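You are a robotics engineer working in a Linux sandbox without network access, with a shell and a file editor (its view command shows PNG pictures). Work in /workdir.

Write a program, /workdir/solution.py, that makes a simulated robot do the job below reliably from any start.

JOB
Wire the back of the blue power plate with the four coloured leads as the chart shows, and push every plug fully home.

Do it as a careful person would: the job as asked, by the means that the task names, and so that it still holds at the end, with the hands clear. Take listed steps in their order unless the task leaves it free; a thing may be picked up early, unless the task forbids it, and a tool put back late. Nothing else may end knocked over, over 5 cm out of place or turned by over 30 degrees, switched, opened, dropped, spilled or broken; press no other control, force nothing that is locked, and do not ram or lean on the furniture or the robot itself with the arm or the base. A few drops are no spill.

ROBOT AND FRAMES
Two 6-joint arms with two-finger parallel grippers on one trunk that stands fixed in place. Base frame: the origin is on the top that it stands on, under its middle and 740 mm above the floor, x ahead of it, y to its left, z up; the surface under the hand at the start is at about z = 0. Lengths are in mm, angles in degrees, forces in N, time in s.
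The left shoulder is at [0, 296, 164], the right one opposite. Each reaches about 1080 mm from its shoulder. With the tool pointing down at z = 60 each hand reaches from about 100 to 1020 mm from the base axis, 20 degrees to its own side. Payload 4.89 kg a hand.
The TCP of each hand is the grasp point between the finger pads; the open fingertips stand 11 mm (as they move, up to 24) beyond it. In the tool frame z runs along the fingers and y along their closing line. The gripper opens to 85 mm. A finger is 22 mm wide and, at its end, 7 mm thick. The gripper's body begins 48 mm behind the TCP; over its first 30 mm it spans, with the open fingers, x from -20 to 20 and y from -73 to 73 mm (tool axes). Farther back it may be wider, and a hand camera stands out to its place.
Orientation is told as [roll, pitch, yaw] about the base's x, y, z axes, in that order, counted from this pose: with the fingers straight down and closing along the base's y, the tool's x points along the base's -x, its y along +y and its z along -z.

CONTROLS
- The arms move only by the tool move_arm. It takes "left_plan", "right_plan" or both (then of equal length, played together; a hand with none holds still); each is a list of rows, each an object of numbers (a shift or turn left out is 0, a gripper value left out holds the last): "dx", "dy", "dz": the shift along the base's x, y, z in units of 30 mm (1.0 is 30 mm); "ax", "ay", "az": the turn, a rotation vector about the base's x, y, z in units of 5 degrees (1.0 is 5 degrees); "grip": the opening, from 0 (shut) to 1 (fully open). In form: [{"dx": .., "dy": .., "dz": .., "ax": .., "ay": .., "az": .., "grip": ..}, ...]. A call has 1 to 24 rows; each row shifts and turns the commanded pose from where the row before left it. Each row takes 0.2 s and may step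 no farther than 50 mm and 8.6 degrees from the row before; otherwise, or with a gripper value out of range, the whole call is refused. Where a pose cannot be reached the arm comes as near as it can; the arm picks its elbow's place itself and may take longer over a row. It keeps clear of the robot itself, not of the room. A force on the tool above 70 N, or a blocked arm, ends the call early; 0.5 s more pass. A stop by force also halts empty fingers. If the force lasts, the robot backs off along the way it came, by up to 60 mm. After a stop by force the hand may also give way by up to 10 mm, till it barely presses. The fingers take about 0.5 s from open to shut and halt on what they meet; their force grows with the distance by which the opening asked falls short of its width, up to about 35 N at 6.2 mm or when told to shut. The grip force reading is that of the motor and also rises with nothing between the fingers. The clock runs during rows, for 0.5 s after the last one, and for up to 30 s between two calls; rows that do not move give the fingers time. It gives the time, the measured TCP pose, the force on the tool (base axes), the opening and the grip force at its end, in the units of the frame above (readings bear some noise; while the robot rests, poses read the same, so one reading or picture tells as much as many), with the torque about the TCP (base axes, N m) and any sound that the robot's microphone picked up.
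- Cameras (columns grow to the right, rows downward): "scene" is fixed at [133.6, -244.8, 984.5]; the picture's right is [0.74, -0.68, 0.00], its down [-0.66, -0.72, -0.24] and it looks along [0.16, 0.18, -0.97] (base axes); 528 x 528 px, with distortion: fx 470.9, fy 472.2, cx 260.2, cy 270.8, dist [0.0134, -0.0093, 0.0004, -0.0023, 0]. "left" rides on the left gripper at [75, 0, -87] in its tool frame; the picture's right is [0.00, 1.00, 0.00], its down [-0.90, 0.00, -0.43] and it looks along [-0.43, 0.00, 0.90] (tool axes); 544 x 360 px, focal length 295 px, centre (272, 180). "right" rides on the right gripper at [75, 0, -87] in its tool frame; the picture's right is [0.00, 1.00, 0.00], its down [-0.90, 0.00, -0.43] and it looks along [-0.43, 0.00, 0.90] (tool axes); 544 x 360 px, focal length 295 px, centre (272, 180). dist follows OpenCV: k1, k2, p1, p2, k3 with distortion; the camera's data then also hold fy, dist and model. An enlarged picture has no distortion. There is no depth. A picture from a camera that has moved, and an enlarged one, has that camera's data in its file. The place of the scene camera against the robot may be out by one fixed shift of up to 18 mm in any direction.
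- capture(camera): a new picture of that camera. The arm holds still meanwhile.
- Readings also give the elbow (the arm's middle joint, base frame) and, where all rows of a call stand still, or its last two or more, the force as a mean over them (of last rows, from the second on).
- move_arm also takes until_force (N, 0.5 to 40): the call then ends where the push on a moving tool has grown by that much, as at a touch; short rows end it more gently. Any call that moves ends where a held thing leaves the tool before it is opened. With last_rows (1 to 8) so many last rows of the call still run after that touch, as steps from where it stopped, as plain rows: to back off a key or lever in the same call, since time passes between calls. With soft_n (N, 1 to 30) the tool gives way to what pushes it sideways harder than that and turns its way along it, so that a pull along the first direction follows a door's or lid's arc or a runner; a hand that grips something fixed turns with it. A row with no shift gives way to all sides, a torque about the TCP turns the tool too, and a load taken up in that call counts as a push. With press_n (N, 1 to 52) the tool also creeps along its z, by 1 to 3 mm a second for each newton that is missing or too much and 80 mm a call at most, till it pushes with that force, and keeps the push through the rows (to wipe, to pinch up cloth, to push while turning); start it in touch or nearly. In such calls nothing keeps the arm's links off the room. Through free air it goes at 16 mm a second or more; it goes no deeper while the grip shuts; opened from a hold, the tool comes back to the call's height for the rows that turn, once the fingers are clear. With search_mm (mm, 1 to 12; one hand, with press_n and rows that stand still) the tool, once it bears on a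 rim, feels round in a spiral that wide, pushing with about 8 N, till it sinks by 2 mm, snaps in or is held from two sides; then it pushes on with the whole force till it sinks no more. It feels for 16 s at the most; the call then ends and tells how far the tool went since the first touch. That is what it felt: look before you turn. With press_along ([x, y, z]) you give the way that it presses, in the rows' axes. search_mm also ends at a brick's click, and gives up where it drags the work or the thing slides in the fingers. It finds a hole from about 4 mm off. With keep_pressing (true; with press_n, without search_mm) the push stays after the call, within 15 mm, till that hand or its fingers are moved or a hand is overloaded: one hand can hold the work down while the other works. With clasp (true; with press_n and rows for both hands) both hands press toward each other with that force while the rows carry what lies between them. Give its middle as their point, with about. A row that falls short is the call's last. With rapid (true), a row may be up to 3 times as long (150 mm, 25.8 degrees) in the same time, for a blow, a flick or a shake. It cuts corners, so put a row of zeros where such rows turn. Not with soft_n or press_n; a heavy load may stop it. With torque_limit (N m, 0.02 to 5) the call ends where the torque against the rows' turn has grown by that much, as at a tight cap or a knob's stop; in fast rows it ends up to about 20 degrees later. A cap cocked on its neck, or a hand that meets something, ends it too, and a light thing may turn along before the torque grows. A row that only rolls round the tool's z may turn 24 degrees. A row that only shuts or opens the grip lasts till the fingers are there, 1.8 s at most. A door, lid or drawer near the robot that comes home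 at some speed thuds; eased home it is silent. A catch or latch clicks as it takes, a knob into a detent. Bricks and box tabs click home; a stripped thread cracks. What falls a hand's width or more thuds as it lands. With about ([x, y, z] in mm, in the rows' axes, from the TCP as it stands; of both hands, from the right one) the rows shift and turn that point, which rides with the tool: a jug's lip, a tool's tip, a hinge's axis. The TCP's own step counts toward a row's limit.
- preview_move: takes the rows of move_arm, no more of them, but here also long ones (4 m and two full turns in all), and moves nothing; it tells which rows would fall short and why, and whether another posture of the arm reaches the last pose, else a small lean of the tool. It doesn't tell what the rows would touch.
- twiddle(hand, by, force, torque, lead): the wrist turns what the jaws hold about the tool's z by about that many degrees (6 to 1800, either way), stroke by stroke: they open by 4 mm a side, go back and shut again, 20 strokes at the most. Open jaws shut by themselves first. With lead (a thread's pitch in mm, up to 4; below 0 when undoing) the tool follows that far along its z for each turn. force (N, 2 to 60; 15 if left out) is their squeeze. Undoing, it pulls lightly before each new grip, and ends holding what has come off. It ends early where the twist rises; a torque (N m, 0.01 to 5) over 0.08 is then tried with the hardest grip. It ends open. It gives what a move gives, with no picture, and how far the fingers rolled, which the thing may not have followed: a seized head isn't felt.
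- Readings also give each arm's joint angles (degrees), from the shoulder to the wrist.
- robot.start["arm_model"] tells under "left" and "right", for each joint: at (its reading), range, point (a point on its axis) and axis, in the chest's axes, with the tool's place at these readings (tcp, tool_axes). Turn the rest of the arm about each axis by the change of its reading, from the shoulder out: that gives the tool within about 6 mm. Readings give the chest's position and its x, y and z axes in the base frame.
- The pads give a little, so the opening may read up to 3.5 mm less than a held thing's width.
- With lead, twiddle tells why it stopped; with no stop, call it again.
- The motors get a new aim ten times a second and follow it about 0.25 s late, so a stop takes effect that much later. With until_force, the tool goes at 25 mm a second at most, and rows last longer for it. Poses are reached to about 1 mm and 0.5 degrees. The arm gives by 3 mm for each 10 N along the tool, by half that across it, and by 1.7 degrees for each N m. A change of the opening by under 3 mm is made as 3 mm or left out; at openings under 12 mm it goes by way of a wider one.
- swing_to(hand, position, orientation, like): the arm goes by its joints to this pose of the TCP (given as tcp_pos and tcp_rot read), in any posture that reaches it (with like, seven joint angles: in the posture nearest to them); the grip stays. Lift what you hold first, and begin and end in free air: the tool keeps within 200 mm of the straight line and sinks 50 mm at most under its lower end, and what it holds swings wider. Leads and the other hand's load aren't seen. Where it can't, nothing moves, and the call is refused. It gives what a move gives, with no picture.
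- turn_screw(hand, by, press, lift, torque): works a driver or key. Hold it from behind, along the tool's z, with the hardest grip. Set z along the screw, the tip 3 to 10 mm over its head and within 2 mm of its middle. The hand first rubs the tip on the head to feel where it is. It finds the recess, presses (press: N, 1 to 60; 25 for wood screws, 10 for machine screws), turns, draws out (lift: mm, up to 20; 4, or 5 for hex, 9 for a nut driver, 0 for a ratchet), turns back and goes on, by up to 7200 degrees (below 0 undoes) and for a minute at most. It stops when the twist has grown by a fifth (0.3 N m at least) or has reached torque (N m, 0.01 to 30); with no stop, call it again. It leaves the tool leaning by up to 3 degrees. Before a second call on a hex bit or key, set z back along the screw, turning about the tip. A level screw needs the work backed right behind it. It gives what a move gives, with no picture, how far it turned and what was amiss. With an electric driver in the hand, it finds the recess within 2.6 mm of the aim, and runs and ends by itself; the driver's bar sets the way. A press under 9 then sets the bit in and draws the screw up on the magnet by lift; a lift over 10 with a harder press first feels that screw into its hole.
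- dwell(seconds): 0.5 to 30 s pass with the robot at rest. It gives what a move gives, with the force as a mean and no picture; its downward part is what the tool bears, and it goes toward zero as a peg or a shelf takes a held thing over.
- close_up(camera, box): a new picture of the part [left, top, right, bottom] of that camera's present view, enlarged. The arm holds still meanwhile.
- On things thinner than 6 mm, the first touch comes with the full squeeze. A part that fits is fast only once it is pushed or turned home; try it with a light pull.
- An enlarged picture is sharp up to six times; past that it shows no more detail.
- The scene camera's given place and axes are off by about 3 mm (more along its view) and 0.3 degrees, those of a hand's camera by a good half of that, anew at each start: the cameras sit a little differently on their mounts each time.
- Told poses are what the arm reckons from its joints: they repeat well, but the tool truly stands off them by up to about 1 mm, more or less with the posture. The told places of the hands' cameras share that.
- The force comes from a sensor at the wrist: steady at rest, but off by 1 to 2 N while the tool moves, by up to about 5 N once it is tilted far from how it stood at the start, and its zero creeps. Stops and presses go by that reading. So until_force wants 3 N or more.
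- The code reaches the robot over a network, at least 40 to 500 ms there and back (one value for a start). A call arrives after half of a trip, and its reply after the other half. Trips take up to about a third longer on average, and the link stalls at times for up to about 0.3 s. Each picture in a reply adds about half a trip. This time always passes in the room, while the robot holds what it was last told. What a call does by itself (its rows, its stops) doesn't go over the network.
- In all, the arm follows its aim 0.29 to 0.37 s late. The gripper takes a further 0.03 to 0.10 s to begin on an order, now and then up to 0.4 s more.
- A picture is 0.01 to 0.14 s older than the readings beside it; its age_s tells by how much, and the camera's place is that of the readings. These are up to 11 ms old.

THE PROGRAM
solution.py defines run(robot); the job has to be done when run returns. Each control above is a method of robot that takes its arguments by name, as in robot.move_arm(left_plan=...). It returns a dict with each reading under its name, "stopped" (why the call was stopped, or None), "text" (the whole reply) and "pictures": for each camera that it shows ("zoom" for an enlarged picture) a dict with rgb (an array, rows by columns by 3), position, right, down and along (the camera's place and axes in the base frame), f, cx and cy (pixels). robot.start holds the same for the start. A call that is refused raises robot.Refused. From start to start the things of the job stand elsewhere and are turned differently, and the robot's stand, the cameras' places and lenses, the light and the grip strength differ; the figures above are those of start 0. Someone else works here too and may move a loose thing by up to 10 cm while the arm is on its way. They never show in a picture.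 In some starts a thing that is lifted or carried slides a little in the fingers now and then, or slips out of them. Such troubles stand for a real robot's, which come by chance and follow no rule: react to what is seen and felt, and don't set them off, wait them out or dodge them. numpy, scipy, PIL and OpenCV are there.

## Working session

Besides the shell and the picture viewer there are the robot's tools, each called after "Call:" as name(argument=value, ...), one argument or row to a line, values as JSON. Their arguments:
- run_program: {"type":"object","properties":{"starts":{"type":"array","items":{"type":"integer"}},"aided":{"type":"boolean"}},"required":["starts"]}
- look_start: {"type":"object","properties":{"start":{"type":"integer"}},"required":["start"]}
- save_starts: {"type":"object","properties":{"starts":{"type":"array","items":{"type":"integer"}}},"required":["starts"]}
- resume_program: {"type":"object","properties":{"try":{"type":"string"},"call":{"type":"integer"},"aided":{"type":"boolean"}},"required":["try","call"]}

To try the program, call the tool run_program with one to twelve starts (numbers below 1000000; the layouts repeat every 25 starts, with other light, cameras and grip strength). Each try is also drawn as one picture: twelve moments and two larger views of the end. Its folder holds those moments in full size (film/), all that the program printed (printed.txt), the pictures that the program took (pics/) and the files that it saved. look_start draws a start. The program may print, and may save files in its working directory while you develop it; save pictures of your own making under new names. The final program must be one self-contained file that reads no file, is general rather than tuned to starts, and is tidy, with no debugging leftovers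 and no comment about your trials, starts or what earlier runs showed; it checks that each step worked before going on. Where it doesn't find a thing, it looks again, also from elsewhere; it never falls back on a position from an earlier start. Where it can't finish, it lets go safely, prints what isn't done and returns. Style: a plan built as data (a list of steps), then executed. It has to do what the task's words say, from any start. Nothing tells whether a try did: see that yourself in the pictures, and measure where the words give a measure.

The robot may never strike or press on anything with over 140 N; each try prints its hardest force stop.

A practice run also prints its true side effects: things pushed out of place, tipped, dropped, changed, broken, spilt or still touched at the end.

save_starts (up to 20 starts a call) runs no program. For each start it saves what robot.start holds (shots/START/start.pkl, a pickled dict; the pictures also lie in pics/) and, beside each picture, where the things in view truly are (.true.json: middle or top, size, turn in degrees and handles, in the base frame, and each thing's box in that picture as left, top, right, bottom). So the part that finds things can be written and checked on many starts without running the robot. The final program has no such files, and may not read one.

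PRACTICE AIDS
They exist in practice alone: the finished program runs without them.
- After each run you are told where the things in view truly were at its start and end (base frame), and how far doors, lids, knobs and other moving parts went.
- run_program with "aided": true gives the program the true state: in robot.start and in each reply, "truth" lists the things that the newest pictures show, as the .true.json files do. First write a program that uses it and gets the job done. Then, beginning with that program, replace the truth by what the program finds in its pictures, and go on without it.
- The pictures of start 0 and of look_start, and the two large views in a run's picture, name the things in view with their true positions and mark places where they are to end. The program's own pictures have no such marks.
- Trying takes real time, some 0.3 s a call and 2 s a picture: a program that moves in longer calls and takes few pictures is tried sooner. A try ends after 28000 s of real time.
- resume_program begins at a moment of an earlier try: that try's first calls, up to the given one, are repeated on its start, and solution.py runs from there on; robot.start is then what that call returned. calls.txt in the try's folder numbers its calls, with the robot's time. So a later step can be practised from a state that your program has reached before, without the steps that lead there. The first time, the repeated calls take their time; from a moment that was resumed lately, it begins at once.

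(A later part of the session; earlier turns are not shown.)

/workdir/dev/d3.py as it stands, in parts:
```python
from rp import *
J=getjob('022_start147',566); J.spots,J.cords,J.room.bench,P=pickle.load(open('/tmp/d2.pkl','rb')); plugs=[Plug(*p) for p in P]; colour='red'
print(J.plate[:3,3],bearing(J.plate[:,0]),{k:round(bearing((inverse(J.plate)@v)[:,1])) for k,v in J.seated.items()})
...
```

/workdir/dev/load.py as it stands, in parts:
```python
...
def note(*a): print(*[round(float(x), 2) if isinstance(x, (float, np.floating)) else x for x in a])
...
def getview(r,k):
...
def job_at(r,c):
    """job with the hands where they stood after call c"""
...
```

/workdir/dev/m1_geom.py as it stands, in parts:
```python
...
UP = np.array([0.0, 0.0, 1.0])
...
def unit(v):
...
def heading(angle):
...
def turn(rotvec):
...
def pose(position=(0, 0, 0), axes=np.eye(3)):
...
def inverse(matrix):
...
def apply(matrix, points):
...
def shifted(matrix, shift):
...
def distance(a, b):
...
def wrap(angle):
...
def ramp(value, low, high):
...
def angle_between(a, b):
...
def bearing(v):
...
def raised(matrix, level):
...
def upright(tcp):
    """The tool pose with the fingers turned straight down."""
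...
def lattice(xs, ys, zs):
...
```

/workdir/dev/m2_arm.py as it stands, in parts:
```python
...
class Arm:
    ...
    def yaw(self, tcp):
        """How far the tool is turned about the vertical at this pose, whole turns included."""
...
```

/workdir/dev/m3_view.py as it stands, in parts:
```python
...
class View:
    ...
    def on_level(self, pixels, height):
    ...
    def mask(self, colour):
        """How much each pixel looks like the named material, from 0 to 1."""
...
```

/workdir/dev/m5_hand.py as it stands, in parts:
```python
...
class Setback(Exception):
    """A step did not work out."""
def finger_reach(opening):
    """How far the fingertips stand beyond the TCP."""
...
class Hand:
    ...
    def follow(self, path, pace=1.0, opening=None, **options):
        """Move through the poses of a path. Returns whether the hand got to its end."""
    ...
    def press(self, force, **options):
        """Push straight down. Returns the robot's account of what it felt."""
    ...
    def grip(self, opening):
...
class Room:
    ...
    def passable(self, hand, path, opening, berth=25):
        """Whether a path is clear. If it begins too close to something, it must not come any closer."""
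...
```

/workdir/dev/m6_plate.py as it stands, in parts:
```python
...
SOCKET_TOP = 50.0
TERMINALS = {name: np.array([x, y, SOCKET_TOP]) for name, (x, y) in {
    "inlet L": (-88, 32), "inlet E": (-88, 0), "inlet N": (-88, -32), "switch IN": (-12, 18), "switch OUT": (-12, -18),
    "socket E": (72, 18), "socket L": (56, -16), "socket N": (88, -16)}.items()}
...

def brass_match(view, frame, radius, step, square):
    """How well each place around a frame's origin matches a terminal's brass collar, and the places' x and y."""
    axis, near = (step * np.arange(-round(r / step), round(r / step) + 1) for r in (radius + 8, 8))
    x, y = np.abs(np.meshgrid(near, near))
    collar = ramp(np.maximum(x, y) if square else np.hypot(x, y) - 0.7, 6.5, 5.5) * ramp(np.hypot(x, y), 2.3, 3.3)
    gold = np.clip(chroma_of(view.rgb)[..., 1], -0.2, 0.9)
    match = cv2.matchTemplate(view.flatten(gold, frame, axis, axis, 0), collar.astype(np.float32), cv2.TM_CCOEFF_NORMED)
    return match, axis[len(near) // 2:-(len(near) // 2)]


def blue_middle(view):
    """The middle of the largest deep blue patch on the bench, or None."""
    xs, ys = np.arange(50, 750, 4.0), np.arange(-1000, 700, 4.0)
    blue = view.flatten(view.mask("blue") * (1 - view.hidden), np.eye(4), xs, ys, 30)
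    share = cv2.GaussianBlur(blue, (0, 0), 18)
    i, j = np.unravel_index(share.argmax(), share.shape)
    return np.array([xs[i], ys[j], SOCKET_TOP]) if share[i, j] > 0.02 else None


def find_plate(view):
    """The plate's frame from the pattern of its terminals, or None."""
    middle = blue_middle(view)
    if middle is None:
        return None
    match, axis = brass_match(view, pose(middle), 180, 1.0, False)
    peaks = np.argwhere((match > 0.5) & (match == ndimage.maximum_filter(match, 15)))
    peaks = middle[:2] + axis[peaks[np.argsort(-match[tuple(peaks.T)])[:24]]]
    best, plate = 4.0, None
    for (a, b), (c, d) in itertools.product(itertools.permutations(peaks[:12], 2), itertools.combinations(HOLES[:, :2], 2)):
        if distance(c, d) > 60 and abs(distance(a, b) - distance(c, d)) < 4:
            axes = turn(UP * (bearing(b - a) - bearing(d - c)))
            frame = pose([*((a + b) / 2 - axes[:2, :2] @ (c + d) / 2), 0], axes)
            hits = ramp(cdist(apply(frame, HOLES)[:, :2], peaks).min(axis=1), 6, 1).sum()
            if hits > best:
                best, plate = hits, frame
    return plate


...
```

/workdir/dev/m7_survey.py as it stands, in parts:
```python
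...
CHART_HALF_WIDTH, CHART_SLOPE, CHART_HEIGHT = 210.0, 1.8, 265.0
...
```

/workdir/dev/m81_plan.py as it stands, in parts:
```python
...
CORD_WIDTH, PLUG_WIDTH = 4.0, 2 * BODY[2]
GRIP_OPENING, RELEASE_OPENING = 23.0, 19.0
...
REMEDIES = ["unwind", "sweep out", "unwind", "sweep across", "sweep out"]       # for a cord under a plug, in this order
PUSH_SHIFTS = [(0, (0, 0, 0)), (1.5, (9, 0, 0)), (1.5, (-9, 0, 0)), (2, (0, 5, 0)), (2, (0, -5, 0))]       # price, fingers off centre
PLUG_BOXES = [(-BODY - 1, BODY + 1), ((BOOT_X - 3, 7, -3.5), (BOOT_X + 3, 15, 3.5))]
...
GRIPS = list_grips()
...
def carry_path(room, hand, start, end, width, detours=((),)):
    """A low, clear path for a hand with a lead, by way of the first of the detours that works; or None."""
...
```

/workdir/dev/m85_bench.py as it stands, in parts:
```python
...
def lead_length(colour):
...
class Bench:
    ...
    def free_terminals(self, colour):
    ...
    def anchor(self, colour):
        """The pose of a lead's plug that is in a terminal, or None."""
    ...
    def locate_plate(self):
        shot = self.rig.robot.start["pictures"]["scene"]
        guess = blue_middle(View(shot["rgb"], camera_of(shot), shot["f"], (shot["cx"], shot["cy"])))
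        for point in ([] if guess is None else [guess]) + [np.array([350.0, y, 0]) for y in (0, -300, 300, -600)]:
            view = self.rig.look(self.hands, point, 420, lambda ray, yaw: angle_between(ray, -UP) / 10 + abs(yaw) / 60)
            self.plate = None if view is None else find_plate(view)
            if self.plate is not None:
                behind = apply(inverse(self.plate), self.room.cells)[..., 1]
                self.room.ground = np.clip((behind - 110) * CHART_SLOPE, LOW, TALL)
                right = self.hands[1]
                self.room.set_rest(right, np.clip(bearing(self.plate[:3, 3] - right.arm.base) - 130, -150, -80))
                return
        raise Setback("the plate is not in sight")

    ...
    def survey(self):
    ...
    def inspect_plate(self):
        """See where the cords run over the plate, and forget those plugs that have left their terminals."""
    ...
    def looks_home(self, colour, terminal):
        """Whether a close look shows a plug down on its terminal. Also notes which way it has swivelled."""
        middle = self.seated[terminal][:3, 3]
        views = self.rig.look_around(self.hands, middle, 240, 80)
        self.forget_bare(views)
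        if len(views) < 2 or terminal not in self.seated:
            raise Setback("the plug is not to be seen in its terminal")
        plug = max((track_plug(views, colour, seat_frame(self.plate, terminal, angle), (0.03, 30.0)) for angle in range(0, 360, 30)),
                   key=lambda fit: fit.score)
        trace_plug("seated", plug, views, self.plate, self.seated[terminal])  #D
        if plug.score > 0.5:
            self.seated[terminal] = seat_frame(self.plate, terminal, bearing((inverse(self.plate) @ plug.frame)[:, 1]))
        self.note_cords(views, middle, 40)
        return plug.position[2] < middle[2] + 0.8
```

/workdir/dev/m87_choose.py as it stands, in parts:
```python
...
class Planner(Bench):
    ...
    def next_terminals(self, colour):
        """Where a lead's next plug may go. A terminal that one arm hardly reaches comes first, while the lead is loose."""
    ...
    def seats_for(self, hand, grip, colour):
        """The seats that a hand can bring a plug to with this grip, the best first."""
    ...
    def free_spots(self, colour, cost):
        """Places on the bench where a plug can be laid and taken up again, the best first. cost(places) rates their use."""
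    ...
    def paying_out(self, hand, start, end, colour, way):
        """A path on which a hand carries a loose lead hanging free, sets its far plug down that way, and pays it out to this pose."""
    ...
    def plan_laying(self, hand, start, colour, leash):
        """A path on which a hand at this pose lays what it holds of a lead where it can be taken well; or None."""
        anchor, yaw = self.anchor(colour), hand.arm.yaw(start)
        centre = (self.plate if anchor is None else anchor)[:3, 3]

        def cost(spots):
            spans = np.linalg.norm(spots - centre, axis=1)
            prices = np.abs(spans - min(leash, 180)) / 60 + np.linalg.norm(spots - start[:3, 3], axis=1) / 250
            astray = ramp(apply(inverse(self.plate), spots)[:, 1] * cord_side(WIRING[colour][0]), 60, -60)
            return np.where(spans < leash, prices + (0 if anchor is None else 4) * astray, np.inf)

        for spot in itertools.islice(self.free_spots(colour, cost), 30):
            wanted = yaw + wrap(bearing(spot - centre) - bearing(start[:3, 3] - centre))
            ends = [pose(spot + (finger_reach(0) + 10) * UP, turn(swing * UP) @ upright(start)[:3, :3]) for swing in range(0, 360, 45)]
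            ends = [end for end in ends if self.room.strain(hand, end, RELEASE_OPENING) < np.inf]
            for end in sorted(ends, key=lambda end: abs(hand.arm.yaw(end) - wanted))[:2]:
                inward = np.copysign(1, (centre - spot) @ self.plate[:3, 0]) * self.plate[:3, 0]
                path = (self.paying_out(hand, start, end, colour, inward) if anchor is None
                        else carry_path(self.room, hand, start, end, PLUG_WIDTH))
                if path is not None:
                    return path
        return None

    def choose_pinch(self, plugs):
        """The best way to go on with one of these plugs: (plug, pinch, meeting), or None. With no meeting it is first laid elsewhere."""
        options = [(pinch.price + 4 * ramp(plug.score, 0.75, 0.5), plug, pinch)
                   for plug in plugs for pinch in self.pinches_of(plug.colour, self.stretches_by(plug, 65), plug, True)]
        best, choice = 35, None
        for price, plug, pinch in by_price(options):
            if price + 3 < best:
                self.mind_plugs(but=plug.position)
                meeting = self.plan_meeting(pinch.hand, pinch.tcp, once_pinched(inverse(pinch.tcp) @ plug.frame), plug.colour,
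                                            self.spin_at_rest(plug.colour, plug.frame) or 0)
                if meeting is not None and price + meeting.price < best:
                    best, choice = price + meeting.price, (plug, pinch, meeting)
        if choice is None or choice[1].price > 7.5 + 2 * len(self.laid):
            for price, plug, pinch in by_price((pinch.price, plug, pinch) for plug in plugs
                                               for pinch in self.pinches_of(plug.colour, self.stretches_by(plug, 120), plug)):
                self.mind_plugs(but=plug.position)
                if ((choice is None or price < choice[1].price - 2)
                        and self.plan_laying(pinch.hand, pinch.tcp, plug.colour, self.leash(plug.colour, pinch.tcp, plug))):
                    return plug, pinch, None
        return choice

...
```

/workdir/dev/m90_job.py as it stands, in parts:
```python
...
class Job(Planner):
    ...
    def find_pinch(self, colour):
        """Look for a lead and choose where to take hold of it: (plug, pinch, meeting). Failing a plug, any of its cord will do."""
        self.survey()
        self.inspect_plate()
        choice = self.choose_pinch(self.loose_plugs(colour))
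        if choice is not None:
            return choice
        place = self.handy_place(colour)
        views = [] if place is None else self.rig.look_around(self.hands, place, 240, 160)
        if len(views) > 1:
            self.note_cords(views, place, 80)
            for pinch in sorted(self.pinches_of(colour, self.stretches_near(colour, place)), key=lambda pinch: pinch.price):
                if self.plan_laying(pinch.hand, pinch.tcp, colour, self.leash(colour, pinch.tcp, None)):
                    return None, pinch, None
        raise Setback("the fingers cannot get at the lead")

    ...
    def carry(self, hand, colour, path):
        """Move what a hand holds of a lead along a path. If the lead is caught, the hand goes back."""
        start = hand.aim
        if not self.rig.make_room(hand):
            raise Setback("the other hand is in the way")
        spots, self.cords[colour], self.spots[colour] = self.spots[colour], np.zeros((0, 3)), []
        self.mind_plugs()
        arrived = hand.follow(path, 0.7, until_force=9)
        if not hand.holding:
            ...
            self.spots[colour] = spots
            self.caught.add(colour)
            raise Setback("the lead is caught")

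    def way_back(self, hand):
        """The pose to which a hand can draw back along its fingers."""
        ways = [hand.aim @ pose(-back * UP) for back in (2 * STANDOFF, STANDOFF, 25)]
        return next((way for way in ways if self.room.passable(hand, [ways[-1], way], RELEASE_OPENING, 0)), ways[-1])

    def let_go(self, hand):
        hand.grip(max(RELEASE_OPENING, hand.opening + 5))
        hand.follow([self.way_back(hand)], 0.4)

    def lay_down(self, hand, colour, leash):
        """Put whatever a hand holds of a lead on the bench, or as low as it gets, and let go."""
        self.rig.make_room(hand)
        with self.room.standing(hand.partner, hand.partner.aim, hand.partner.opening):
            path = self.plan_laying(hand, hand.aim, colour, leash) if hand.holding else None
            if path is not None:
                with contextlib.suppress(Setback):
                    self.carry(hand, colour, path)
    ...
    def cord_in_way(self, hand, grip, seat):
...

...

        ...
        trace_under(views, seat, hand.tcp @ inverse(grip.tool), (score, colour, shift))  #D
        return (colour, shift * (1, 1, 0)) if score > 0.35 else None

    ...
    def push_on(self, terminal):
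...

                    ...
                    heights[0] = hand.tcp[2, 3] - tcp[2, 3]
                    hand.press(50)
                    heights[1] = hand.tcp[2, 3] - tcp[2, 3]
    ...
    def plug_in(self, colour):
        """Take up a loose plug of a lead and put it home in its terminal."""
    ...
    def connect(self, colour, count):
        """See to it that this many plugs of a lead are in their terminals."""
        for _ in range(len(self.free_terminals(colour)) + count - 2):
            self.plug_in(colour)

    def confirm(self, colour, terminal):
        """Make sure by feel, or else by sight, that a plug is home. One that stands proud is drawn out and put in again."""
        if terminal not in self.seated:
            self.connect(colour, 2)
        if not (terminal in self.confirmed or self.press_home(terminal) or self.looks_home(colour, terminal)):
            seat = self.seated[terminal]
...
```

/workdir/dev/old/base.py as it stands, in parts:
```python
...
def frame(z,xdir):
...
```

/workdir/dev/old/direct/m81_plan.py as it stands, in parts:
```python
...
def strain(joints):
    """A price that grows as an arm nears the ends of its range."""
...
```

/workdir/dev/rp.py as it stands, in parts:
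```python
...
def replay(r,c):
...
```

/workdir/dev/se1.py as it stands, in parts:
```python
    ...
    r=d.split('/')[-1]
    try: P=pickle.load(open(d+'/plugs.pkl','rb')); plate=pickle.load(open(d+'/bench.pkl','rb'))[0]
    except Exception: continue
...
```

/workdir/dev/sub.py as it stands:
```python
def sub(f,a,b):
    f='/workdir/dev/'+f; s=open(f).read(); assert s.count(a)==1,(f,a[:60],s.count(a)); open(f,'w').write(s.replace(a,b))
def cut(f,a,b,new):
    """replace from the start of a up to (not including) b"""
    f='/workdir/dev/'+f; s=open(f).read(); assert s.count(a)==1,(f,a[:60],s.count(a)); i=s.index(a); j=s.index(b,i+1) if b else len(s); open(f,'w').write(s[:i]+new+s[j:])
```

```bash
cd /workdir/dev; cat > e.py <<'E'
from sub import *
sub('m6_plate.py','''    collar = ramp(np.maximum(x, y) if square else np.hypot(x, y) - 0.7, 6.5, 5.5) * ramp(np.hypot(x, y), 2.3, 3.3)
''','''    collar = ramp(np.maximum(x, y), 6.5, 5.5) * ramp(np.hypot(x, y), 2.3, 3.3) if sharp else ramp(np.hypot(x, y), 8, 5)
''')
sub('m6_plate.py','radius, step, square)','radius, step, sharp)')
sub('m6_plate.py','''def find_plate(view):
    """The plate's frame from the pattern of its terminals, or None."""
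    middle = blue_middle(view)
    if middle is None:
        return None
    match, axis = brass_match(view, pose(middle), 180, 1.0, False)
    peaks = np.argwhere((match > 0.5)''','''def find_plate(view, middle):
    """The plate's frame from the pattern of its terminals around a point on their level, or None."""
    match, axis = brass_match(view, pose(middle), 270, 1.0, False)
    peaks = np.argwhere((match > 0.65)''')
sub('m6_plate.py','best, plate = 4.0, None','best, plate = 4.5, None')
sub('m6_plate.py','view.mask("blue") * (1 - view.hidden)','view.mask("blue")')
sub('m85_bench.py','np.array([350.0, y, 0])','np.array([350, y, SOCKET_TOP])')
sub('m85_bench.py','find_plate(view)','find_plate(view, point)')
sub('m85_bench.py','''        """Whether a close look shows a plug down on its terminal.''','''        """Whether a close look shows a plug down on its terminal and upright.''')
sub('m85_bench.py','''        return plug.position[2] < middle[2] + 0.8''','''        return plug.position[2] < middle[2] + 0.8 and (plug.score < 0.5 or angle_between(plug.frame[:3, 0], -UP) < 4.5)''')
sub('m90_job.py','if score > 0.35 else None','if score > 0.2 else None')
sub('m90_job.py','hand.press(50)','hand.press(46)')
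# laying: only spots that the hand reaches count
cut('m87_choose.py','        for spot in itertools.islice(self.free_spots(colour, cost), 30):','                inward =','''        def ends_at(spot):
            wanted = yaw + wrap(bearing(spot - centre) - bearing(start[:3, 3] - centre))
            ends = [pose(spot + (finger_reach(0) + 10) * UP, turn(swing * UP) @ upright(start)[:3, :3]) for swing in range(0, 360, 45)]
            ends = [end for end in ends if self.room.strain(hand, end, RELEASE_OPENING) < np.inf]
            return sorted(ends, key=lambda end: abs(hand.arm.yaw(end) - wanted))[:2]

@@''')
cut('m87_choose.py','@@','    def choose_pinch','''        for end in itertools.islice(itertools.chain.from_iterable(map(ends_at, self.free_spots(colour, cost))), 60):
            inward = np.copysign(1, (centre - end[:3, 3]) @ self.plate[:3, 0]) * self.plate[:3, 0]
            path = (self.paying_out(hand, start, end, colour, inward) if anchor is None
                    else carry_path(self.room, hand, start, end, PLUG_WIDTH))
            if path is not None:
                return path
        return None

    def plan_tug(self, hand, colour, snag, way):
        """The lowest pose to which a hand can pull a lead this way from a snag, with its tail clear of the clutter; or None."""
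        for rise, swing in itertools.product(range(30, 81, 10), (0, 30, -30, 60, -60)):
            run, height = (lead_length(colour) + 90) * heading(rise)[:2]
            goal = pose(snag + run * way + height * UP, turn(swing * UP) @ upright(hand.aim)[:3, :3])
            below = goal[:3, 3] + lattice(range(-60, 61, 15), range(-60, 61, 15), [0]).reshape(-1, 3)
            x, y, _ = apply(inverse(self.chart), below).T
            bare = (self.room.height(below) < 20) | ((np.abs(x) < CHART_HALF_WIDTH + 25) & (y > -30))
            if bare.all() and self.room.passable(hand, [hand.aim, raised(hand.aim, 120), goal], PLUG_WIDTH):
                return goal
        return None

    def lead_in_way(self, colour):
        """Another lead whose loose plug lies where this lead's next plug has to go; or None."""
        if any(self.seats_for(hand, grip, colour) for hand in self.hands for grip in GRIPS if grip.price == 0):
            return None
        holes = [apply(self.plate, TERMINALS[name]) for name in self.next_terminals(colour)]
        return next((other for other, spots in self.spots.items() for spot in spots[:len(self.free_terminals(other))]
                     if other != colour and any(distance(spot, hole) < 40 for hole in holes)), None)

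''')
sub('m90_job.py','''        self.survey()
        self.inspect_plate()
        choice =''','''        choice =''')
sub('m90_job.py','''        """Look for a lead and choose''','''        """Look closely at a lead and choose''')
sub('m90_job.py','''        for _ in range(len(self.free_terminals(colour)) + count - 2):
            self.plug_in(colour)
''','''        for _ in range(len(self.free_terminals(colour)) + count - 2):
            self.survey()
            self.inspect_plate()
            other = self.lead_in_way(colour)
            self.plug_in(other or colour)
            if other:
                raise Setback(f"the {other} lead lay on the terminal")
''')
sub('m90_job.py','''            self.caught.add(colour)
            raise Setback("the lead is caught")
''','''            self.caught.add(colour)
            if self.anchor(colour) is None:
                self.work_free(hand, colour)
            raise Setback("the lead is caught")

    def work_free(self, hand, colour):
        """Tug gently from side to side at a loose lead that is caught at the plate, till it follows both ways."""
        u, v, _ = apply(inverse(self.plate), hand.aim[:3, 3])
        side = np.copysign(1, v)
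        snag, followed = apply(self.plate, (np.clip(u, -80, 80), 52 * side, 20)), 0
        for slant in TUG_SLANTS:
            goal = self.plan_tug(hand, colour, snag, turn(slant * UP) @ self.plate[:3, 1] * side)
            if goal is not None and hand.holding and followed < 2:
                followed = followed + 1 if hand.follow([raised(hand.aim, 120), goal], 0.7, until_force=11) else 0
                note("tug", slant, followed, apply(inverse(self.plate), hand.aim[:3, 3]).round(), apply(inverse(self.plate), goal[:3, 3]).round())  #D
                slack = shifted(hand.aim, 25 * unit(snag - hand.aim[:3, 3]))
                if not followed and self.room.passable(hand, [hand.aim, slack], PLUG_WIDTH):
                    hand.follow([slack], 0.5)
''')
sub('m81_plan.py','PUSH_SHIFTS =','TUG_SLANTS = 2 * (70, -70, 70, -70, 35, -35, 0)      # the ways to pull a caught lead, from square to the plate\'s side\nPUSH_SHIFTS =')
E
python3 e.py; grep -n "def raised" -A4 m1_geom.py; grep -n "def upright" -A4 m1_geom.py; cat > d4.py <<'E'
from load import *
for d in sorted(glob.glob('/workdir/runs/02[0-2]*')):
    r=d.split('/')[-1]
    try: plate=pickle.load(open(d+'/bench.pkl','rb'))[0]
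    except: continue
    for k in range(5 if r[-3:] in ('120','141') else 1):
        v=getview(r,k); p=find_plate(v,v.on_level(v.centre,50))
        print(r[-3:],k,None if p is None else (round(distance(p[:3,3],plate[:3,3])),round(wrap(bearing(p[:,0])-bearing(plate[:,0])))),end=' | ')
J=job_at('022_start141',413); R=J.hands[1]
for side in (1,-1):
  for s in (70,-70,35,-35,0):
    g=J.plan_tug(R,'black',apply(J.plate,(-80,52*side,20)),turn(s*UP)@J.plate[:3,1]*side); print(s,None if g is None else apply(inverse(J.plate),g[:3,3]))
from rp import replay
J=replay('022_start147',566); J.survey(); J.inspect_plate(); print([J.lead_in_way(c) for c in ('red','green')])
E
python3 d4.py;  python3 d2.py 022_start142 51 yellow
```

```text
105:def raised(matrix, level):
106-    return shifted(matrix, UP * max(0, level - matrix[2, 3]))
107-
108-
109-def upright(tcp):
109:def upright(tcp):
110-    """The tool pose with the fingers turned straight down."""
111-    return turned_about(tcp, tcp[:3, 3], turn_onto(tcp[:3, 2], -UP))
112-
113-
103 0 (2, 0) | 104 0 (3, 0) | 108 0 (2, 0) | 110 0 (2, 0) | 113 0 (1, 0) | 114 0 (1, 0) | 116 0 (3, 0) | 117 0 (2, 0) | 118 0 (1, 0) | 119 0 (2, 0) | 121 0 (2, 0) | 122 0 (3, 0) | 115 0 (1, 0) | 120 0 (1, 0) | 120 1 (1, 0) | 120 2 None | 120 3 None | 120 4 None | 123 0 (2, 0) | 124 0 (2, 0) | 125 0 (1, 0) | 126 0 (1, 0) | 128 0 (3, 0) | 131 0 (2, 0) | 135 0 (3, 0) | 141 0 (4, 0) | 141 1 (4, 0) | 141 2 (2, 0) | 141 3 None | 141 4 None | 142 0 (2, 0) | 147 0 (2, 0) | 70 [-213.48  100.66  411.73]
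-70 [259.37 175.39 227.92]
35 [-199.09  222.6   381.03]
-35 [ 74.01 271.36 339.04]
0 [-79.63 319.8  339.23]
70 [ 220.29 -161.24  287.56]
-70 [-213.48 -100.83  411.77]
35 [ 127.24 -347.67  228.14]
-35 [-199.09 -222.76  381.04]
0 [ -79.58 -260.44  380.89]
spots yellow [(12, -60, 32, 0.26)]
spots black [(-108, 29, 71, 0.49), (-13, 39, 71, 0.49), (-138, 17, 25, 0.47), (-2, -33, 51, 0.43), (-114, 43, 61, 0.43), (-22, -35, 84, 0.41)]
spots red [(-14, 148, 6, 0.75)]
spots green [(-17, 23, 58, 0.83), (-61, 108, 9, 0.75)]
['green', None]
spots yellow [(272, -136, 7, 0.8), (255, -205, 7, 0.67)]
spots black [(134, 124, 6, 0.8), (77, 126, 7, 0.8), (114, -37, 72, 0.35), (-11, 34, 48, 0.33), (-16, -34, 48, 0.29), (141, 3, 17, 0.25)]
spots red [(-209, -98, 7, 0.8), (-58, 109, 9, 0.8)]
spots green [(4, -153, 8, 0.86), (-171, 62, 8, 0.75)]
park [  80. -140.    6.]
right 7.9 [ 220.58 -806.49   25.88] [(0.5, 0), (0.5, 0), (1.0, 0), (1.0, 0)] False True 1.227447271347046
park [  80. -140.    6.]
right 6.1 [ 222.67 -805.12   25.38] [(0.5, 0), (0.5, 0), (0.6, 0), (0.6, 0)] False True 1.2192089557647705
park [  80. -140.    6.]
right 1.6 [ 145.62 -792.88   24.91] [(0.0, 0), (0.0, 0), (0.2, 0), (0.2, 0)] False True 1.2747852802276611
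park [  80. -140.    6.]
right 0.6 [ 145.62 -792.88   24.91] [(0.0, 0), (0.0, 0), (0.2, 0), (0.2, 0)] False True 1.2946672439575195
```

```bash
cd /workdir/dev; cat > e.py <<'E'
from sub import *
sub('m87_choose.py','''        for rise, swing in itertools.product(range(30, 81, 10), (0, 30, -30, 60, -60)):
            run, height = (lead_length(colour) + 90) * heading(rise)[:2]''','''        for rise, extra, swing in itertools.product(range(30, 81, 10), (90, 45, 0), (0, 30, -30, 60, -60)):
            run, height = (lead_length(colour) + extra) * heading(rise)[:2]''')
sub('m87_choose.py','lattice(range(-60, 61, 15), range(-60, 61, 15), [0])','lattice(range(-30, 31, 15), range(-30, 31, 15), [0])')
E
python3 e.py; cat > d4.py <<'E'
from load import *
J=job_at('022_start141',413); R=J.hands[1]
for side in (1,-1):
  for s in (70,-70,35,-35,0):
    g=J.plan_tug(R,'black',apply(J.plate,(-80,52*side,20)),turn(s*UP)@J.plate[:3,1]*side); print(s,None if g is None else apply(inverse(J.plate),g[:3,3]))
E
python3 d4.py; python3 lint.py; python3 build.py
```

```text
70 [-277.06  123.78  270.49]
-70 [259.37 175.39 227.92]
35 [-242.11  283.75  183.54]
-35 [ 83.61 285.21 258.74]
0 [-79.63 319.8  339.23]
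70 [ 222.72 -162.14  205.56]
-70 [-213.48 -100.83  411.77]
35 [ 127.24 -347.67  228.14]
-35 [-199.09 -222.76  381.04]
0 [ -79.67 -291.    304.76]
unused {'size'}
self? {'SCALE', 'CORNER', 'CELL'}
once ['__getattr__'] longest 53790
2444 lines
```

Call:
run_program(
  starts=[166,191,167,160,152,155,157,159,161,162,153,156],
)

```text
start 166: the program ran to its end; ended at 2201 s after 1118 calls; force stops 0; side effects: none; picture: runs/026_start166/film.png
truly, at the start (base frame, mm): red lead middle [426.0, 246.0, 17.0]; red plug middle [509.0, 197.0, 6.0], turned 158.0 degrees; red plug middle [340.0, 215.0, 6.0], turned -170.0 degrees; green lead middle [222.0, 64.0, 5.0]; green plug middle [220.0, -93.0, 6.0], turned 166.0 degrees; green plug middle [284.0, 203.0, 6.0], turned 175.0 degrees; yellow lead middle [426.0, -263.0, 17.0]; yellow plug middle [494.0, -204.0, 6.0], turned -54.0 degrees; yellow plug middle [373.0, -356.0, 6.0], turned -55.0 degrees; black lead middle [370.0, -7.0, 12.0]; black plug middle [245.0, -10.0, 7.0], turned 73.0 degrees; black plug middle [492.0, 13.0, 6.0], turned 63.0 degrees; wiring chart middle [643.0, -174.0, 133.0], turned -92.0 degrees; light bulb middle [484.0, 312.0, 41.0], turned -91.0 degrees; shade ring middle [383.0, 279.0, 8.0], turned -91.0 degrees; clamped power plate middle [356.0, -61.0, 25.0], turned -91.0 degrees
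truly, at the end (base frame, mm): red lead middle [433.0, -37.0, 54.0]; red plug middle [391.0, 26.0, 54.0], turned -110.0 degrees; red plug middle [376.0, -49.0, 54.0], turned -72.0 degrees; green lead middle [395.0, -31.0, 56.0]; green plug middle [359.0, 26.0, 54.0], turned -136.0 degrees; green plug middle [374.0, -133.0, 54.0], turned -77.0 degrees; yellow lead middle [309.0, -78.0, 45.0]; yellow plug middle [338.0, -49.0, 54.0], turned 104.0 degrees; yellow plug middle [338.0, -117.0, 54.0], turned 82.0 degrees; black lead middle [289.0, -83.0, 33.0]; black plug middle [325.0, 27.0, 54.0], turned 91.0 degrees; black plug middle [338.0, -149.0, 54.0], turned 110.0 degrees; fuse board leaflet middle [659.0, 673.0, 133.0], turned -91.0 degrees; cable bush middle [482.0, 462.0, 11.0], turned -91.0 degrees; light bulb middle [484.0, 312.0, 41.0], turned -91.0 degrees; cable bush middle [480.0, 402.0, 11.0], turned -91.0 degrees

start 191: the program ran to its end; ended at 1819 s after 991 calls; force stops 0; side effects: none; picture: runs/026_start191/film.png
truly, at the start (base frame, mm): red lead middle [426.0, 246.0, 17.0]; red plug middle [509.0, 197.0, 6.0], turned 158.0 degrees; red plug middle [340.0, 215.0, 6.0], turned -170.0 degrees; green lead middle [222.0, 64.0, 5.0]; green plug middle [220.0, -93.0, 6.0], turned 166.0 degrees; green plug middle [284.0, 203.0, 6.0], turned 175.0 degrees; yellow lead middle [426.0, -263.0, 17.0]; yellow plug middle [494.0, -204.0, 6.0], turned -54.0 degrees; yellow plug middle [373.0, -356.0, 6.0], turned -55.0 degrees; black lead middle [370.0, -6.0, 12.0]; black plug middle [245.0, -10.0, 7.0], turned 73.0 degrees; black plug middle [492.0, 14.0, 6.0], turned 63.0 degrees; wiring chart middle [643.0, -174.0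, 133.0], turned -92.0 degrees; light bulb middle [484.0, 312.0, 41.0], turned -91.0 degrees; clamped power plate middle [356.0, -61.0, 25.0], turned -91.0 degrees; shade ring middle [383.0, 279.0, 8.0], turned -91.0 degrees
truly, at the end (base frame, mm): red lead middle [408.0, 23.0, 43.0]; red plug middle [376.0, -49.0, 54.0], turned -74.0 degrees; red plug middle [391.0, 27.0, 54.0], turned -76.0 degrees; green lead middle [402.0, -28.0, 53.0]; green plug middle [359.0, 26.0, 54.0], turned -136.0 degrees; green plug middle [374.0, -133.0, 54.0], turned -76.0 degrees; yellow lead middle [298.0, -71.0, 39.0]; yellow plug middle [338.0, -49.0, 54.0], turned 88.0 degrees; yellow plug middle [338.0, -117.0, 54.0], turned 81.0 degrees; black lead middle [298.0, -56.0, 50.0]; black plug middle [325.0, 28.0, 54.0], turned 57.0 degrees; black plug middle [338.0, -148.0, 54.0], turned 52.0 degrees; fuse board leaflet middle [659.0, 673.0, 133.0], turned -91.0 degrees; cable bush middle [482.0, 462.0, 11.0], turned -91.0 degrees; light bulb middle [484.0, 312.0, 41.0], turned -91.0 degrees; cable bush middle [480.0, 402.0, 11.0], turned -91.0 degrees

start 167: the program ran to its end; ended at 2411 s after 1231 calls; force stops 0; side effects: none; picture: runs/026_start167/film.png
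truly, at the start (base frame, mm): red lead middle [356.0, -365.0, 12.0]; red plug middle [446.0, -452.0, 8.0], turned -70.0 degrees; red plug middle [244.0, -312.0, 6.0], turned -119.0 degrees; green lead middle [278.0, -394.0, 9.0]; green plug middle [191.0, -521.0, 6.0], turned 87.0 degrees; green plug middle [398.0, -347.0, 8.0], turned 44.0 degrees; yellow lead middle [193.0, -820.0, 20.0]; yellow plug middle [135.0, -775.0, 6.0], turned -1.0 degrees; yellow plug middle [197.0, -790.0, 6.0], turned -113.0 degrees; black lead middle [466.0, -685.0, 5.0]; black plug middle [464.0, -588.0, 7.0], turned 9.0 degrees; black plug middle [456.0, -651.0, 9.0], turned 41.0 degrees; voltmeter middle [369.0, -6.0, 17.0], turned -110.0 degrees; light bulb middle [459.0, -141.0, 41.0], turned -90.0 degrees; cable bush middle [454.0, 9.0, 11.0], turned -90.0 degrees; lamp holder middle [369.0, -96.0, 24.0], turned -90.0 degrees
truly, at the end (base frame, mm): red lead middle [413.0, -477.0, 24.0]; red plug middle [371.0, -430.0, 54.0], turned 164.0 degrees; red plug middle [358.0, -505.0, 54.0], turned -123.0 degrees; green lead middle [403.0, -500.0, 40.0]; green plug middle [340.0, -428.0, 54.0], turned -61.0 degrees; green plug middle [357.0, -588.0, 54.0], turned 13.0 degrees; yellow lead middle [324.0, -515.0, 55.0]; yellow plug middle [323.0, -572.0, 54.0], turned 39.0 degrees; yellow plug middle [321.0, -505.0, 54.0], turned 148.0 degrees; black lead middle [270.0, -513.0, 25.0]; black plug middle [307.0, -428.0, 54.0], turned 43.0 degrees; black plug middle [322.0, -605.0, 54.0], turned 142.0 degrees; fuse board leaflet middle [628.0, 224.0, 133.0], turned -90.0 degrees

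start 160: the program ran to its end; ended at 2412 s after 1333 calls; force stops 0; side effects: none; picture: runs/026_start160/film.png
truly, at the start (base frame, mm): red lead middle [310.0, -242.0, 23.0]; red plug middle [240.0, -292.0, 6.0], turned -147.0 degrees; green lead middle [299.0, -299.0, 5.0]; green plug middle [370.0, -175.0, 6.0], turned 96.0 degrees; green plug middle [174.0, -375.0, 6.0], turned -170.0 degrees; yellow lead middle [94.0, -735.0, 4.0]; yellow plug middle [83.0, -706.0, 7.0], turned -66.0 degrees; yellow plug middle [189.0, -736.0, 6.0], turned 42.0 degrees; black lead middle [358.0, -623.0, 9.0]; black plug middle [253.0, -741.0, 7.0], turned -114.0 degrees; black plug middle [394.0, -528.0, 6.0], turned 24.0 degrees; light bulb middle [451.0, -91.0, 41.0], turned -96.0 degrees; cable bush middle [455.0, -1.0, 11.0], turned -96.0 degrees; lamp holder middle [366.0, -37.0, 24.0], turned -96.0 degrees; shade ring middle [348.0, -115.0, 8.0], turned -96.0 degrees; cable bush middle [462.0, 59.0, 11.0], turned -96.0 degrees
truly, at the end (base frame, mm): red lead middle [367.0, -428.0, 28.0]; red plug middle [313.0, -442.0, 54.0], turned -126.0 degrees; red plug middle [334.0, -369.0, 54.0], turned 176.0 degrees; green lead middle [362.0, -430.0, 45.0]; green plug middle [305.0, -525.0, 54.0], turned -82.0 degrees; green plug middle [303.0, -364.0, 54.0], turned -97.0 degrees; yellow lead middle [297.0, -449.0, 56.0]; yellow plug middle [277.0, -439.0, 54.0], turned -156.0 degrees; yellow plug middle [272.0, -505.0, 54.0], turned -60.0 degrees; black lead middle [228.0, -479.0, 44.0]; black plug middle [268.0, -537.0, 54.0], turned 31.0 degrees; black plug middle [270.0, -362.0, 54.0], turned 140.0 degrees; fuse board leaflet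 middle [657.0, 255.0, 133.0], turned -96.0 degrees

start 152: the program ran to its end; ended at 1581 s after 945 calls; force stops 0; side effects: none; picture: runs/026_start152/film.png
truly, at the start (base frame, mm): red lead middle [255.0, 75.0, 5.0]; red plug middle [301.0, 105.0, 6.0], turned -23.0 degrees; red plug middle [311.0, 67.0, 6.0], turned 104.0 degrees; green lead middle [553.0, -141.0, 19.0]; green plug middle [503.0, -140.0, 6.0], turned -101.0 degrees; green plug middle [497.0, -250.0, 6.0], turned 27.0 degrees; yellow lead middle [335.0, -364.0, 18.0]; yellow plug middle [293.0, -331.0, 6.0], turned 19.0 degrees; yellow plug middle [297.0, -375.0, 6.0], turned -144.0 degrees; black lead middle [338.0, -366.0, 11.0]; black plug middle [227.0, -350.0, 6.0], turned -161.0 degrees; black plug middle [301.0, -462.0, 6.0], turned -135.0 degrees; wiring chart middle [667.0, -196.0, 133.0], turned -86.0 degrees; light bulb middle [463.0, 200.0, 41.0], turned -85.0 degrees; clamped power plate middle [374.0, -183.0, 25.0], turned -85.0 degrees; cable bush middle [451.0, 290.0, 11.0], turned -85.0 degrees
truly, at the end (base frame, mm): red lead middle [408.0, -155.0, 61.0]; red plug middle [393.0, -170.0, 54.0], turned -71.0 degrees; red plug middle [400.0, -93.0, 54.0], turned -103.0 degrees; green lead middle [428.0, -148.0, 51.0]; green plug middle [368.0, -95.0, 54.0], turned -56.0 degrees; green plug middle [399.0, -254.0, 54.0], turned -100.0 degrees; yellow lead middle [316.0, -204.0, 35.0]; yellow plug middle [362.0, -240.0, 54.0], turned 71.0 degrees; yellow plug middle [355.0, -173.0, 54.0], turned 80.0 degrees; black lead middle [299.0, -171.0, 35.0]; black plug middle [365.0, -272.0, 54.0], turned 52.0 degrees; black plug middle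 [335.0, -98.0, 54.0], turned 80.0 degrees

start 155: the program ran to its end; ended at 1916 s after 1117 calls; force stops 1, the hardest at 70 N; side effects: none; picture: runs/026_start155/film.png
truly, at the start (base frame, mm): red lead middle [236.0, 131.0, 14.0]; red plug middle [261.0, 201.0, 6.0], turned -125.0 degrees; red plug middle [265.0, 161.0, 6.0], turned -31.0 degrees; green lead middle [306.0, 138.0, 24.0]; green plug middle [355.0, 190.0, 7.0], turned 70.0 degrees; green plug middle [230.0, 174.0, 6.0], turned 70.0 degrees; yellow lead middle [269.0, -290.0, 7.0]; yellow plug middle [277.0, -240.0, 6.0], turned -139.0 degrees; yellow plug middle [276.0, -282.0, 6.0], turned 74.0 degrees; black lead middle [154.0, -183.0, 3.0]; black plug middle [178.0, -289.0, 7.0], turned -169.0 degrees; black plug middle [109.0, -42.0, 6.0], turned 24.0 degrees; wiring chart middle [629.0, -46.0, 133.0], turned -82.0 degrees; light bulb middle [410.0, 303.0, 41.0], turned -82.0 degrees; clamped power plate middle [343.0, -85.0, 25.0], turned -82.0 degrees; shade ring middle [316.0, 254.0, 8.0], turned -82.0 degrees
truly, at the end (base frame, mm): red lead middle [346.0, -31.0, 65.0]; red plug middle [359.0, -72.0, 54.0], turned 114.0 degrees; red plug middle [363.0, 7.0, 55.0], turned 6.0 degrees; green lead middle [354.0, -71.0, 58.0]; green plug middle [372.0, -155.0, 54.0], turned -96.0 degrees; green plug middle [332.0, 1.0, 54.0], turned -128.0 degrees; yellow lead middle [281.0, -103.0, 33.0]; yellow plug middle [323.0, -76.0, 54.0], turned 82.0 degrees; yellow plug middle [334.0, -143.0, 54.0], turned 74.0 degrees; black lead middle [291.0, -106.0, 50.0]; black plug middle [339.0, -176.0, 54.0], turned -171.0 degrees; black plug middle [299.0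, -2.0, 54.0], turned 72.0 degrees; fuse board leaflet middle [527.0, 687.0, 133.0], turned -82.0 degrees

start 157: the program ran to its end; ended at 1449 s after 947 calls; force stops 0; side effects: none; picture: runs/026_start157/film.png
truly, at the start (base frame, mm): red lead middle [452.0, 150.0, 7.0]; red plug middle [471.0, 78.0, 7.0], turned 31.0 degrees; red plug middle [502.0, 219.0, 7.0], turned -57.0 degrees; green lead middle [400.0, 106.0, 8.0]; green plug middle [351.0, 187.0, 6.0], turned 136.0 degrees; green plug middle [292.0, 84.0, 8.0], turned 163.0 degrees; yellow lead middle [513.0, -423.0, 5.0]; yellow plug middle [450.0, -383.0, 6.0], turned 29.0 degrees; yellow plug middle [511.0, -356.0, 6.0], turned -48.0 degrees; black lead middle [365.0, -206.0, 11.0]; black plug middle [494.0, -254.0, 6.0], turned -39.0 degrees; black plug middle [231.0, -140.0, 6.0], turned 165.0 degrees; wiring chart middle [631.0, -27.0, 133.0], turned -81.0 degrees; light bulb middle [403.0, 322.0, 41.0], turned -81.0 degrees; clamped power plate middle [345.0, -67.0, 25.0], turned -81.0 degrees; shade ring middle [310.0, 271.0, 8.0], turned -81.0 degrees
truly, at the end (base frame, mm): red lead middle [344.0, -22.0, 63.0]; red plug middle [361.0, -52.0, 54.0], turned -7.0 degrees; red plug middle [363.0, 25.0, 54.0], turned -95.0 degrees; green lead middle [407.0, -80.0, 40.0]; green plug middle [375.0, -136.0, 54.0], turned -126.0 degrees; green plug middle [331.0, 19.0, 54.0], turned -126.0 degrees; yellow lead middle [273.0, -87.0, 37.0]; yellow plug middle [337.0, -125.0, 54.0], turned 67.0 degrees; yellow plug middle [324.0, -58.0, 54.0], turned 88.0 degrees; black lead middle [281.0, -87.0, 35.0]; black plug middle [298.0, 14.0, 54.0], turned 103.0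 degrees; black plug middle [343.0, -158.0, 54.0], turned 145.0 degrees

start 159: the program ran to its end; ended at 2901 s after 1994 calls; force stops 0; side effects: none; picture: runs/026_start159/film.png
truly, at the start (base frame, mm): red lead middle [381.0, 93.0, 22.0]; red plug middle [317.0, 35.0, 6.0], turned 5.0 degrees; red plug middle [449.0, 163.0, 6.0], turned 21.0 degrees; green lead middle [244.0, 104.0, 3.0]; green plug middle [250.0, 195.0, 6.0], turned 3.0 degrees; green plug middle [171.0, 28.0, 6.0], turned -32.0 degrees; yellow lead middle [298.0, -363.0, 29.0]; yellow plug middle [325.0, -383.0, 6.0], turned -68.0 degrees; yellow plug middle [215.0, -389.0, 6.0], turned 4.0 degrees; black lead middle [207.0, -96.0, 4.0]; black plug middle [192.0, -44.0, 6.0], turned 110.0 degrees; black plug middle [170.0, -68.0, 6.0], turned 24.0 degrees; wiring chart middle [610.0, -78.0, 133.0], turned -100.0 degrees; light bulb middle [490.0, 266.0, 41.0], turned -98.0 degrees; clamped power plate middle [366.0, -108.0, 25.0], turned -106.0 degrees; shade ring middle [386.0, 245.0, 8.0], turned -98.0 degrees
truly, at the end (base frame, mm): red lead middle [488.0, -70.0, 35.0]; red plug middle [486.0, -114.0, 7.0], turned -131.0 degrees; red plug middle [423.0, -33.0, 54.0], turned -121.0 degrees; green lead middle [399.0, -68.0, 69.0]; green plug middle [392.0, -23.0, 54.0], turned -76.0 degrees; green plug middle [365.0, -182.0, 54.0], turned -89.0 degrees; yellow lead middle [311.0, -113.0, 53.0]; yellow plug middle [352.0, -91.0, 54.0], turned 89.0 degrees; yellow plug middle [335.0, -157.0, 54.0], turned 61.0 degrees; black lead middle [292.0, -81.0, 37.0]; black plug middle [359.0, -15.0, 54.0], turned 88.0 degrees; black plug middle [327.0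, -187.0, 54.0], turned 32.0 degrees; fuse board leaflet middle [707.0, 604.0, 133.0], turned -98.0 degrees; cable bush middle [506.0, 415.0, 11.0], turned -98.0 degrees
Not done: connect plug 2 of the red lead (the fingers cannot get at the lead).
Not done: push home the plug of switch IN (the fingers cannot get at the lead).

start 161: the program ran to its end; ended at 1436 s after 878 calls; force stops 0; side effects: none; picture: runs/026_start161/film.png
truly, at the start (base frame, mm): red lead middle [332.0, 32.0, 6.0]; red plug middle [451.0, 43.0, 7.0], turned 57.0 degrees; red plug middle [250.0, -13.0, 6.0], turned 115.0 degrees; green lead middle [406.0, 156.0, 8.0]; green plug middle [340.0, 174.0, 6.0], turned 139.0 degrees; green plug middle [462.0, 85.0, 6.0], turned -137.0 degrees; yellow lead middle [141.0, -226.0, 5.0]; yellow plug middle [210.0, -220.0, 6.0], turned 27.0 degrees; yellow plug middle [207.0, -266.0, 6.0], turned 91.0 degrees; black lead middle [296.0, -213.0, 19.0]; black plug middle [197.0, -167.0, 6.0], turned 136.0 degrees; black plug middle [404.0, -202.0, 6.0], turned 34.0 degrees; wiring chart middle [615.0, -119.0, 133.0], turned -97.0 degrees; light bulb middle [506.0, 260.0, 41.0], turned -99.0 degrees; shade ring middle [402.0, 241.0, 8.0], turned -99.0 degrees; lamp holder middle [425.0, 319.0, 24.0], turned -99.0 degrees
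truly, at the end (base frame, mm): red lead middle [385.0, -49.0, 38.0]; red plug middle [374.0, -9.0, 54.0], turned -114.0 degrees; red plug middle [348.0, -82.0, 54.0], turned -85.0 degrees; green lead middle [385.0, -84.0, 35.0]; green plug middle [334.0, -165.0, 54.0], turned -85.0 degrees; green plug middle [342.0, -5.0, 54.0], turned -144.0 degrees; yellow lead middle [242.0, -102.0, 31.0]; yellow plug middle [310.0, -76.0, 54.0], turned 79.0 degrees; yellow plug middle [301.0, -143.0, 54.0], turned 68.0 degrees; black lead middle [255.0, -87.0, 47.0]; black plug middle [309.0, 2.0, 54.0], turned 63.0 degrees; black plug middle [296.0, -175.0, 54.0], turned 125.0 degrees; cable bush middle [526.0, 409.0, 11.0], turned -99.0 degrees; cable bush middle [516.0, 349.0, 11.0], turned -99.0 degrees

start 162: the program ran to its end; ended at 1486 s after 890 calls; force stops 0; side effects: none; picture: runs/026_start162/film.png
truly, at the start (base frame, mm): red lead middle [373.0, 122.0, 21.0]; red plug middle [369.0, 70.0, 6.0], turned -100.0 degrees; red plug middle [383.0, 199.0, 6.0], turned 68.0 degrees; green lead middle [512.0, 122.0, 11.0]; green plug middle [508.0, -9.0, 6.0], turned -93.0 degrees; green plug middle [529.0, 163.0, 7.0], turned -63.0 degrees; yellow lead middle [265.0, -429.0, 6.0]; yellow plug middle [271.0, -369.0, 6.0], turned -2.0 degrees; black lead middle [433.0, -146.0, 28.0]; black plug middle [489.0, -171.0, 6.0], turned 34.0 degrees; black plug middle [462.0, -107.0, 6.0], turned 75.0 degrees; wiring chart middle [644.0, -87.0, 133.0], turned -92.0 degrees; light bulb middle [475.0, 284.0, 41.0], turned -91.0 degrees; clamped power plate middle [336.0, -100.0, 25.0], turned -92.0 degrees; shade ring middle [374.0, 250.0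, 8.0], turned -91.0 degrees; lamp holder middle [386.0, 330.0, 24.0], turned -91.0 degrees
truly, at the end (base frame, mm): red lead middle [354.0, -74.0, 69.0]; red plug middle [355.0, -89.0, 54.0], turned -166.0 degrees; red plug middle [372.0, -13.0, 54.0], turned -97.0 degrees; green lead middle [370.0, -79.0, 70.0]; green plug middle [353.0, -172.0, 54.0], turned -91.0 degrees; green plug middle [340.0, -12.0, 54.0], turned -136.0 degrees; yellow lead middle [267.0, -113.0, 40.0]; yellow plug middle [317.0, -155.0, 54.0], turned 66.0 degrees; yellow plug middle [318.0, -87.0, 54.0], turned 74.0 degrees; black lead middle [265.0, -128.0, 29.0]; black plug middle [317.0, -188.0, 54.0], turned 143.0 degrees; black plug middle [306.0, -10.0, 54.0], turned 75.0 degrees; cable bush middle [473.0, 434.0, 11.0], turned -91.0 degrees

start 153: the program ran to its end; ended at 2134 s after 1115 calls; force stops 0; side effects: none; picture: runs/026_start153/film.png
truly, at the start (base frame, mm): red lead middle [173.0, -4.0, 6.0]; red plug middle [168.0, -103.0, 6.0], turned -98.0 degrees; red plug middle [181.0, -26.0, 9.0], turned -179.0 degrees; green lead middle [497.0, 93.0, 14.0]; green plug middle [524.0, 106.0, 9.0], turned 50.0 degrees; green plug middle [435.0, 43.0, 6.0], turned -159.0 degrees; yellow lead middle [82.0, -235.0, 5.0]; yellow plug middle [86.0, -113.0, 6.0], turned 42.0 degrees; black lead middle [331.0, -399.0, 18.0]; black plug middle [297.0, -363.0, 6.0], turned -70.0 degrees; black plug middle [237.0, -385.0, 6.0], turned 0.0 degrees; wiring chart middle [567.0, -154.0, 133.0], turned -100.0 degrees; clamped power plate middle [268.0, -113.0, 25.0], turned -98.0 degrees; light bulb middle [450.0, 248.0, 41.0], turned -98.0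 degrees; shade ring middle [346.0, 227.0, 8.0], turned -98.0 degrees; lamp holder middle [367.0, 305.0, 24.0], turned -98.0 degrees
truly, at the end (base frame, mm): red lead middle [346.0, -74.0, 35.0]; red plug middle [288.0, -104.0, 54.0], turned -114.0 degrees; red plug middle [314.0, -30.0, 54.0], turned -85.0 degrees; green lead middle [313.0, -85.0, 59.0]; green plug middle [276.0, -187.0, 54.0], turned -84.0 degrees; green plug middle [282.0, -25.0, 54.0], turned -55.0 degrees; yellow lead middle [234.0, -103.0, 46.0]; yellow plug middle [253.0, -98.0, 54.0], turned -82.0 degrees; yellow plug middle [243.0, -165.0, 54.0], turned 37.0 degrees; black lead middle [190.0, -96.0, 33.0]; black plug middle [239.0, -197.0, 54.0], turned 37.0 degrees; black plug middle [248.0, -21.0, 54.0], turned 83.0 degrees; fuse board leaflet middle [666.0, 588.0, 133.0], turned -98.0 degrees; cable bush middle [465.0, 398.0, 11.0], turned -98.0 degrees

start 156: the program ran to its end; ended at 1623 s after 955 calls; force stops 0; side effects: none; picture: runs/026_start156/film.png
truly, at the start (base frame, mm): red lead middle [359.0, 190.0, 10.0]; green lead middle [416.0, -51.0, 35.0]; green plug middle [444.0, 54.0, 6.0], turned -75.0 degrees; green plug middle [488.0, -141.0, 7.0], turned -173.0 degrees; yellow lead middle [275.0, -335.0, 9.0]; yellow plug middle [351.0, -433.0, 7.0], turned -108.0 degrees; yellow plug middle [231.0, -224.0, 6.0], turned -132.0 degrees; black lead middle [387.0, -283.0, 24.0]; black plug middle [404.0, -346.0, 6.0], turned -115.0 degrees; black plug middle [353.0, -382.0, 6.0], turned -89.0 degrees; wiring chart middle [635.0, -84.0, 133.0], turned -89.0 degrees; clamped power plate middle [352.0, -97.0, 25.0], turned -88.0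 degrees; light bulb middle [456.0, 283.0, 41.0], turned -88.0 degrees
truly, at the end (base frame, mm): red lead middle [422.0, -50.0, 30.0]; red plug middle [370.0, -84.0, 54.0], turned -89.0 degrees; red plug middle [379.0, -9.0, 54.0], turned 167.0 degrees; green lead middle [432.0, -90.0, 32.0]; green plug middle [348.0, -10.0, 54.0], turned -132.0 degrees; green plug middle [374.0, -169.0, 54.0], turned -117.0 degrees; yellow lead middle [285.0, -134.0, 77.0]; yellow plug middle [332.0, -86.0, 54.0], turned 76.0 degrees; yellow plug middle [337.0, -153.0, 54.0], turned 76.0 degrees; black lead middle [292.0, -122.0, 37.0]; black plug middle [315.0, -11.0, 54.0], turned 99.0 degrees; black plug middle [340.0, -187.0, 54.0], turned -177.0 degrees; fuse board leaflet middle [609.0, 654.0, 133.0], turned -88.0 degrees
```

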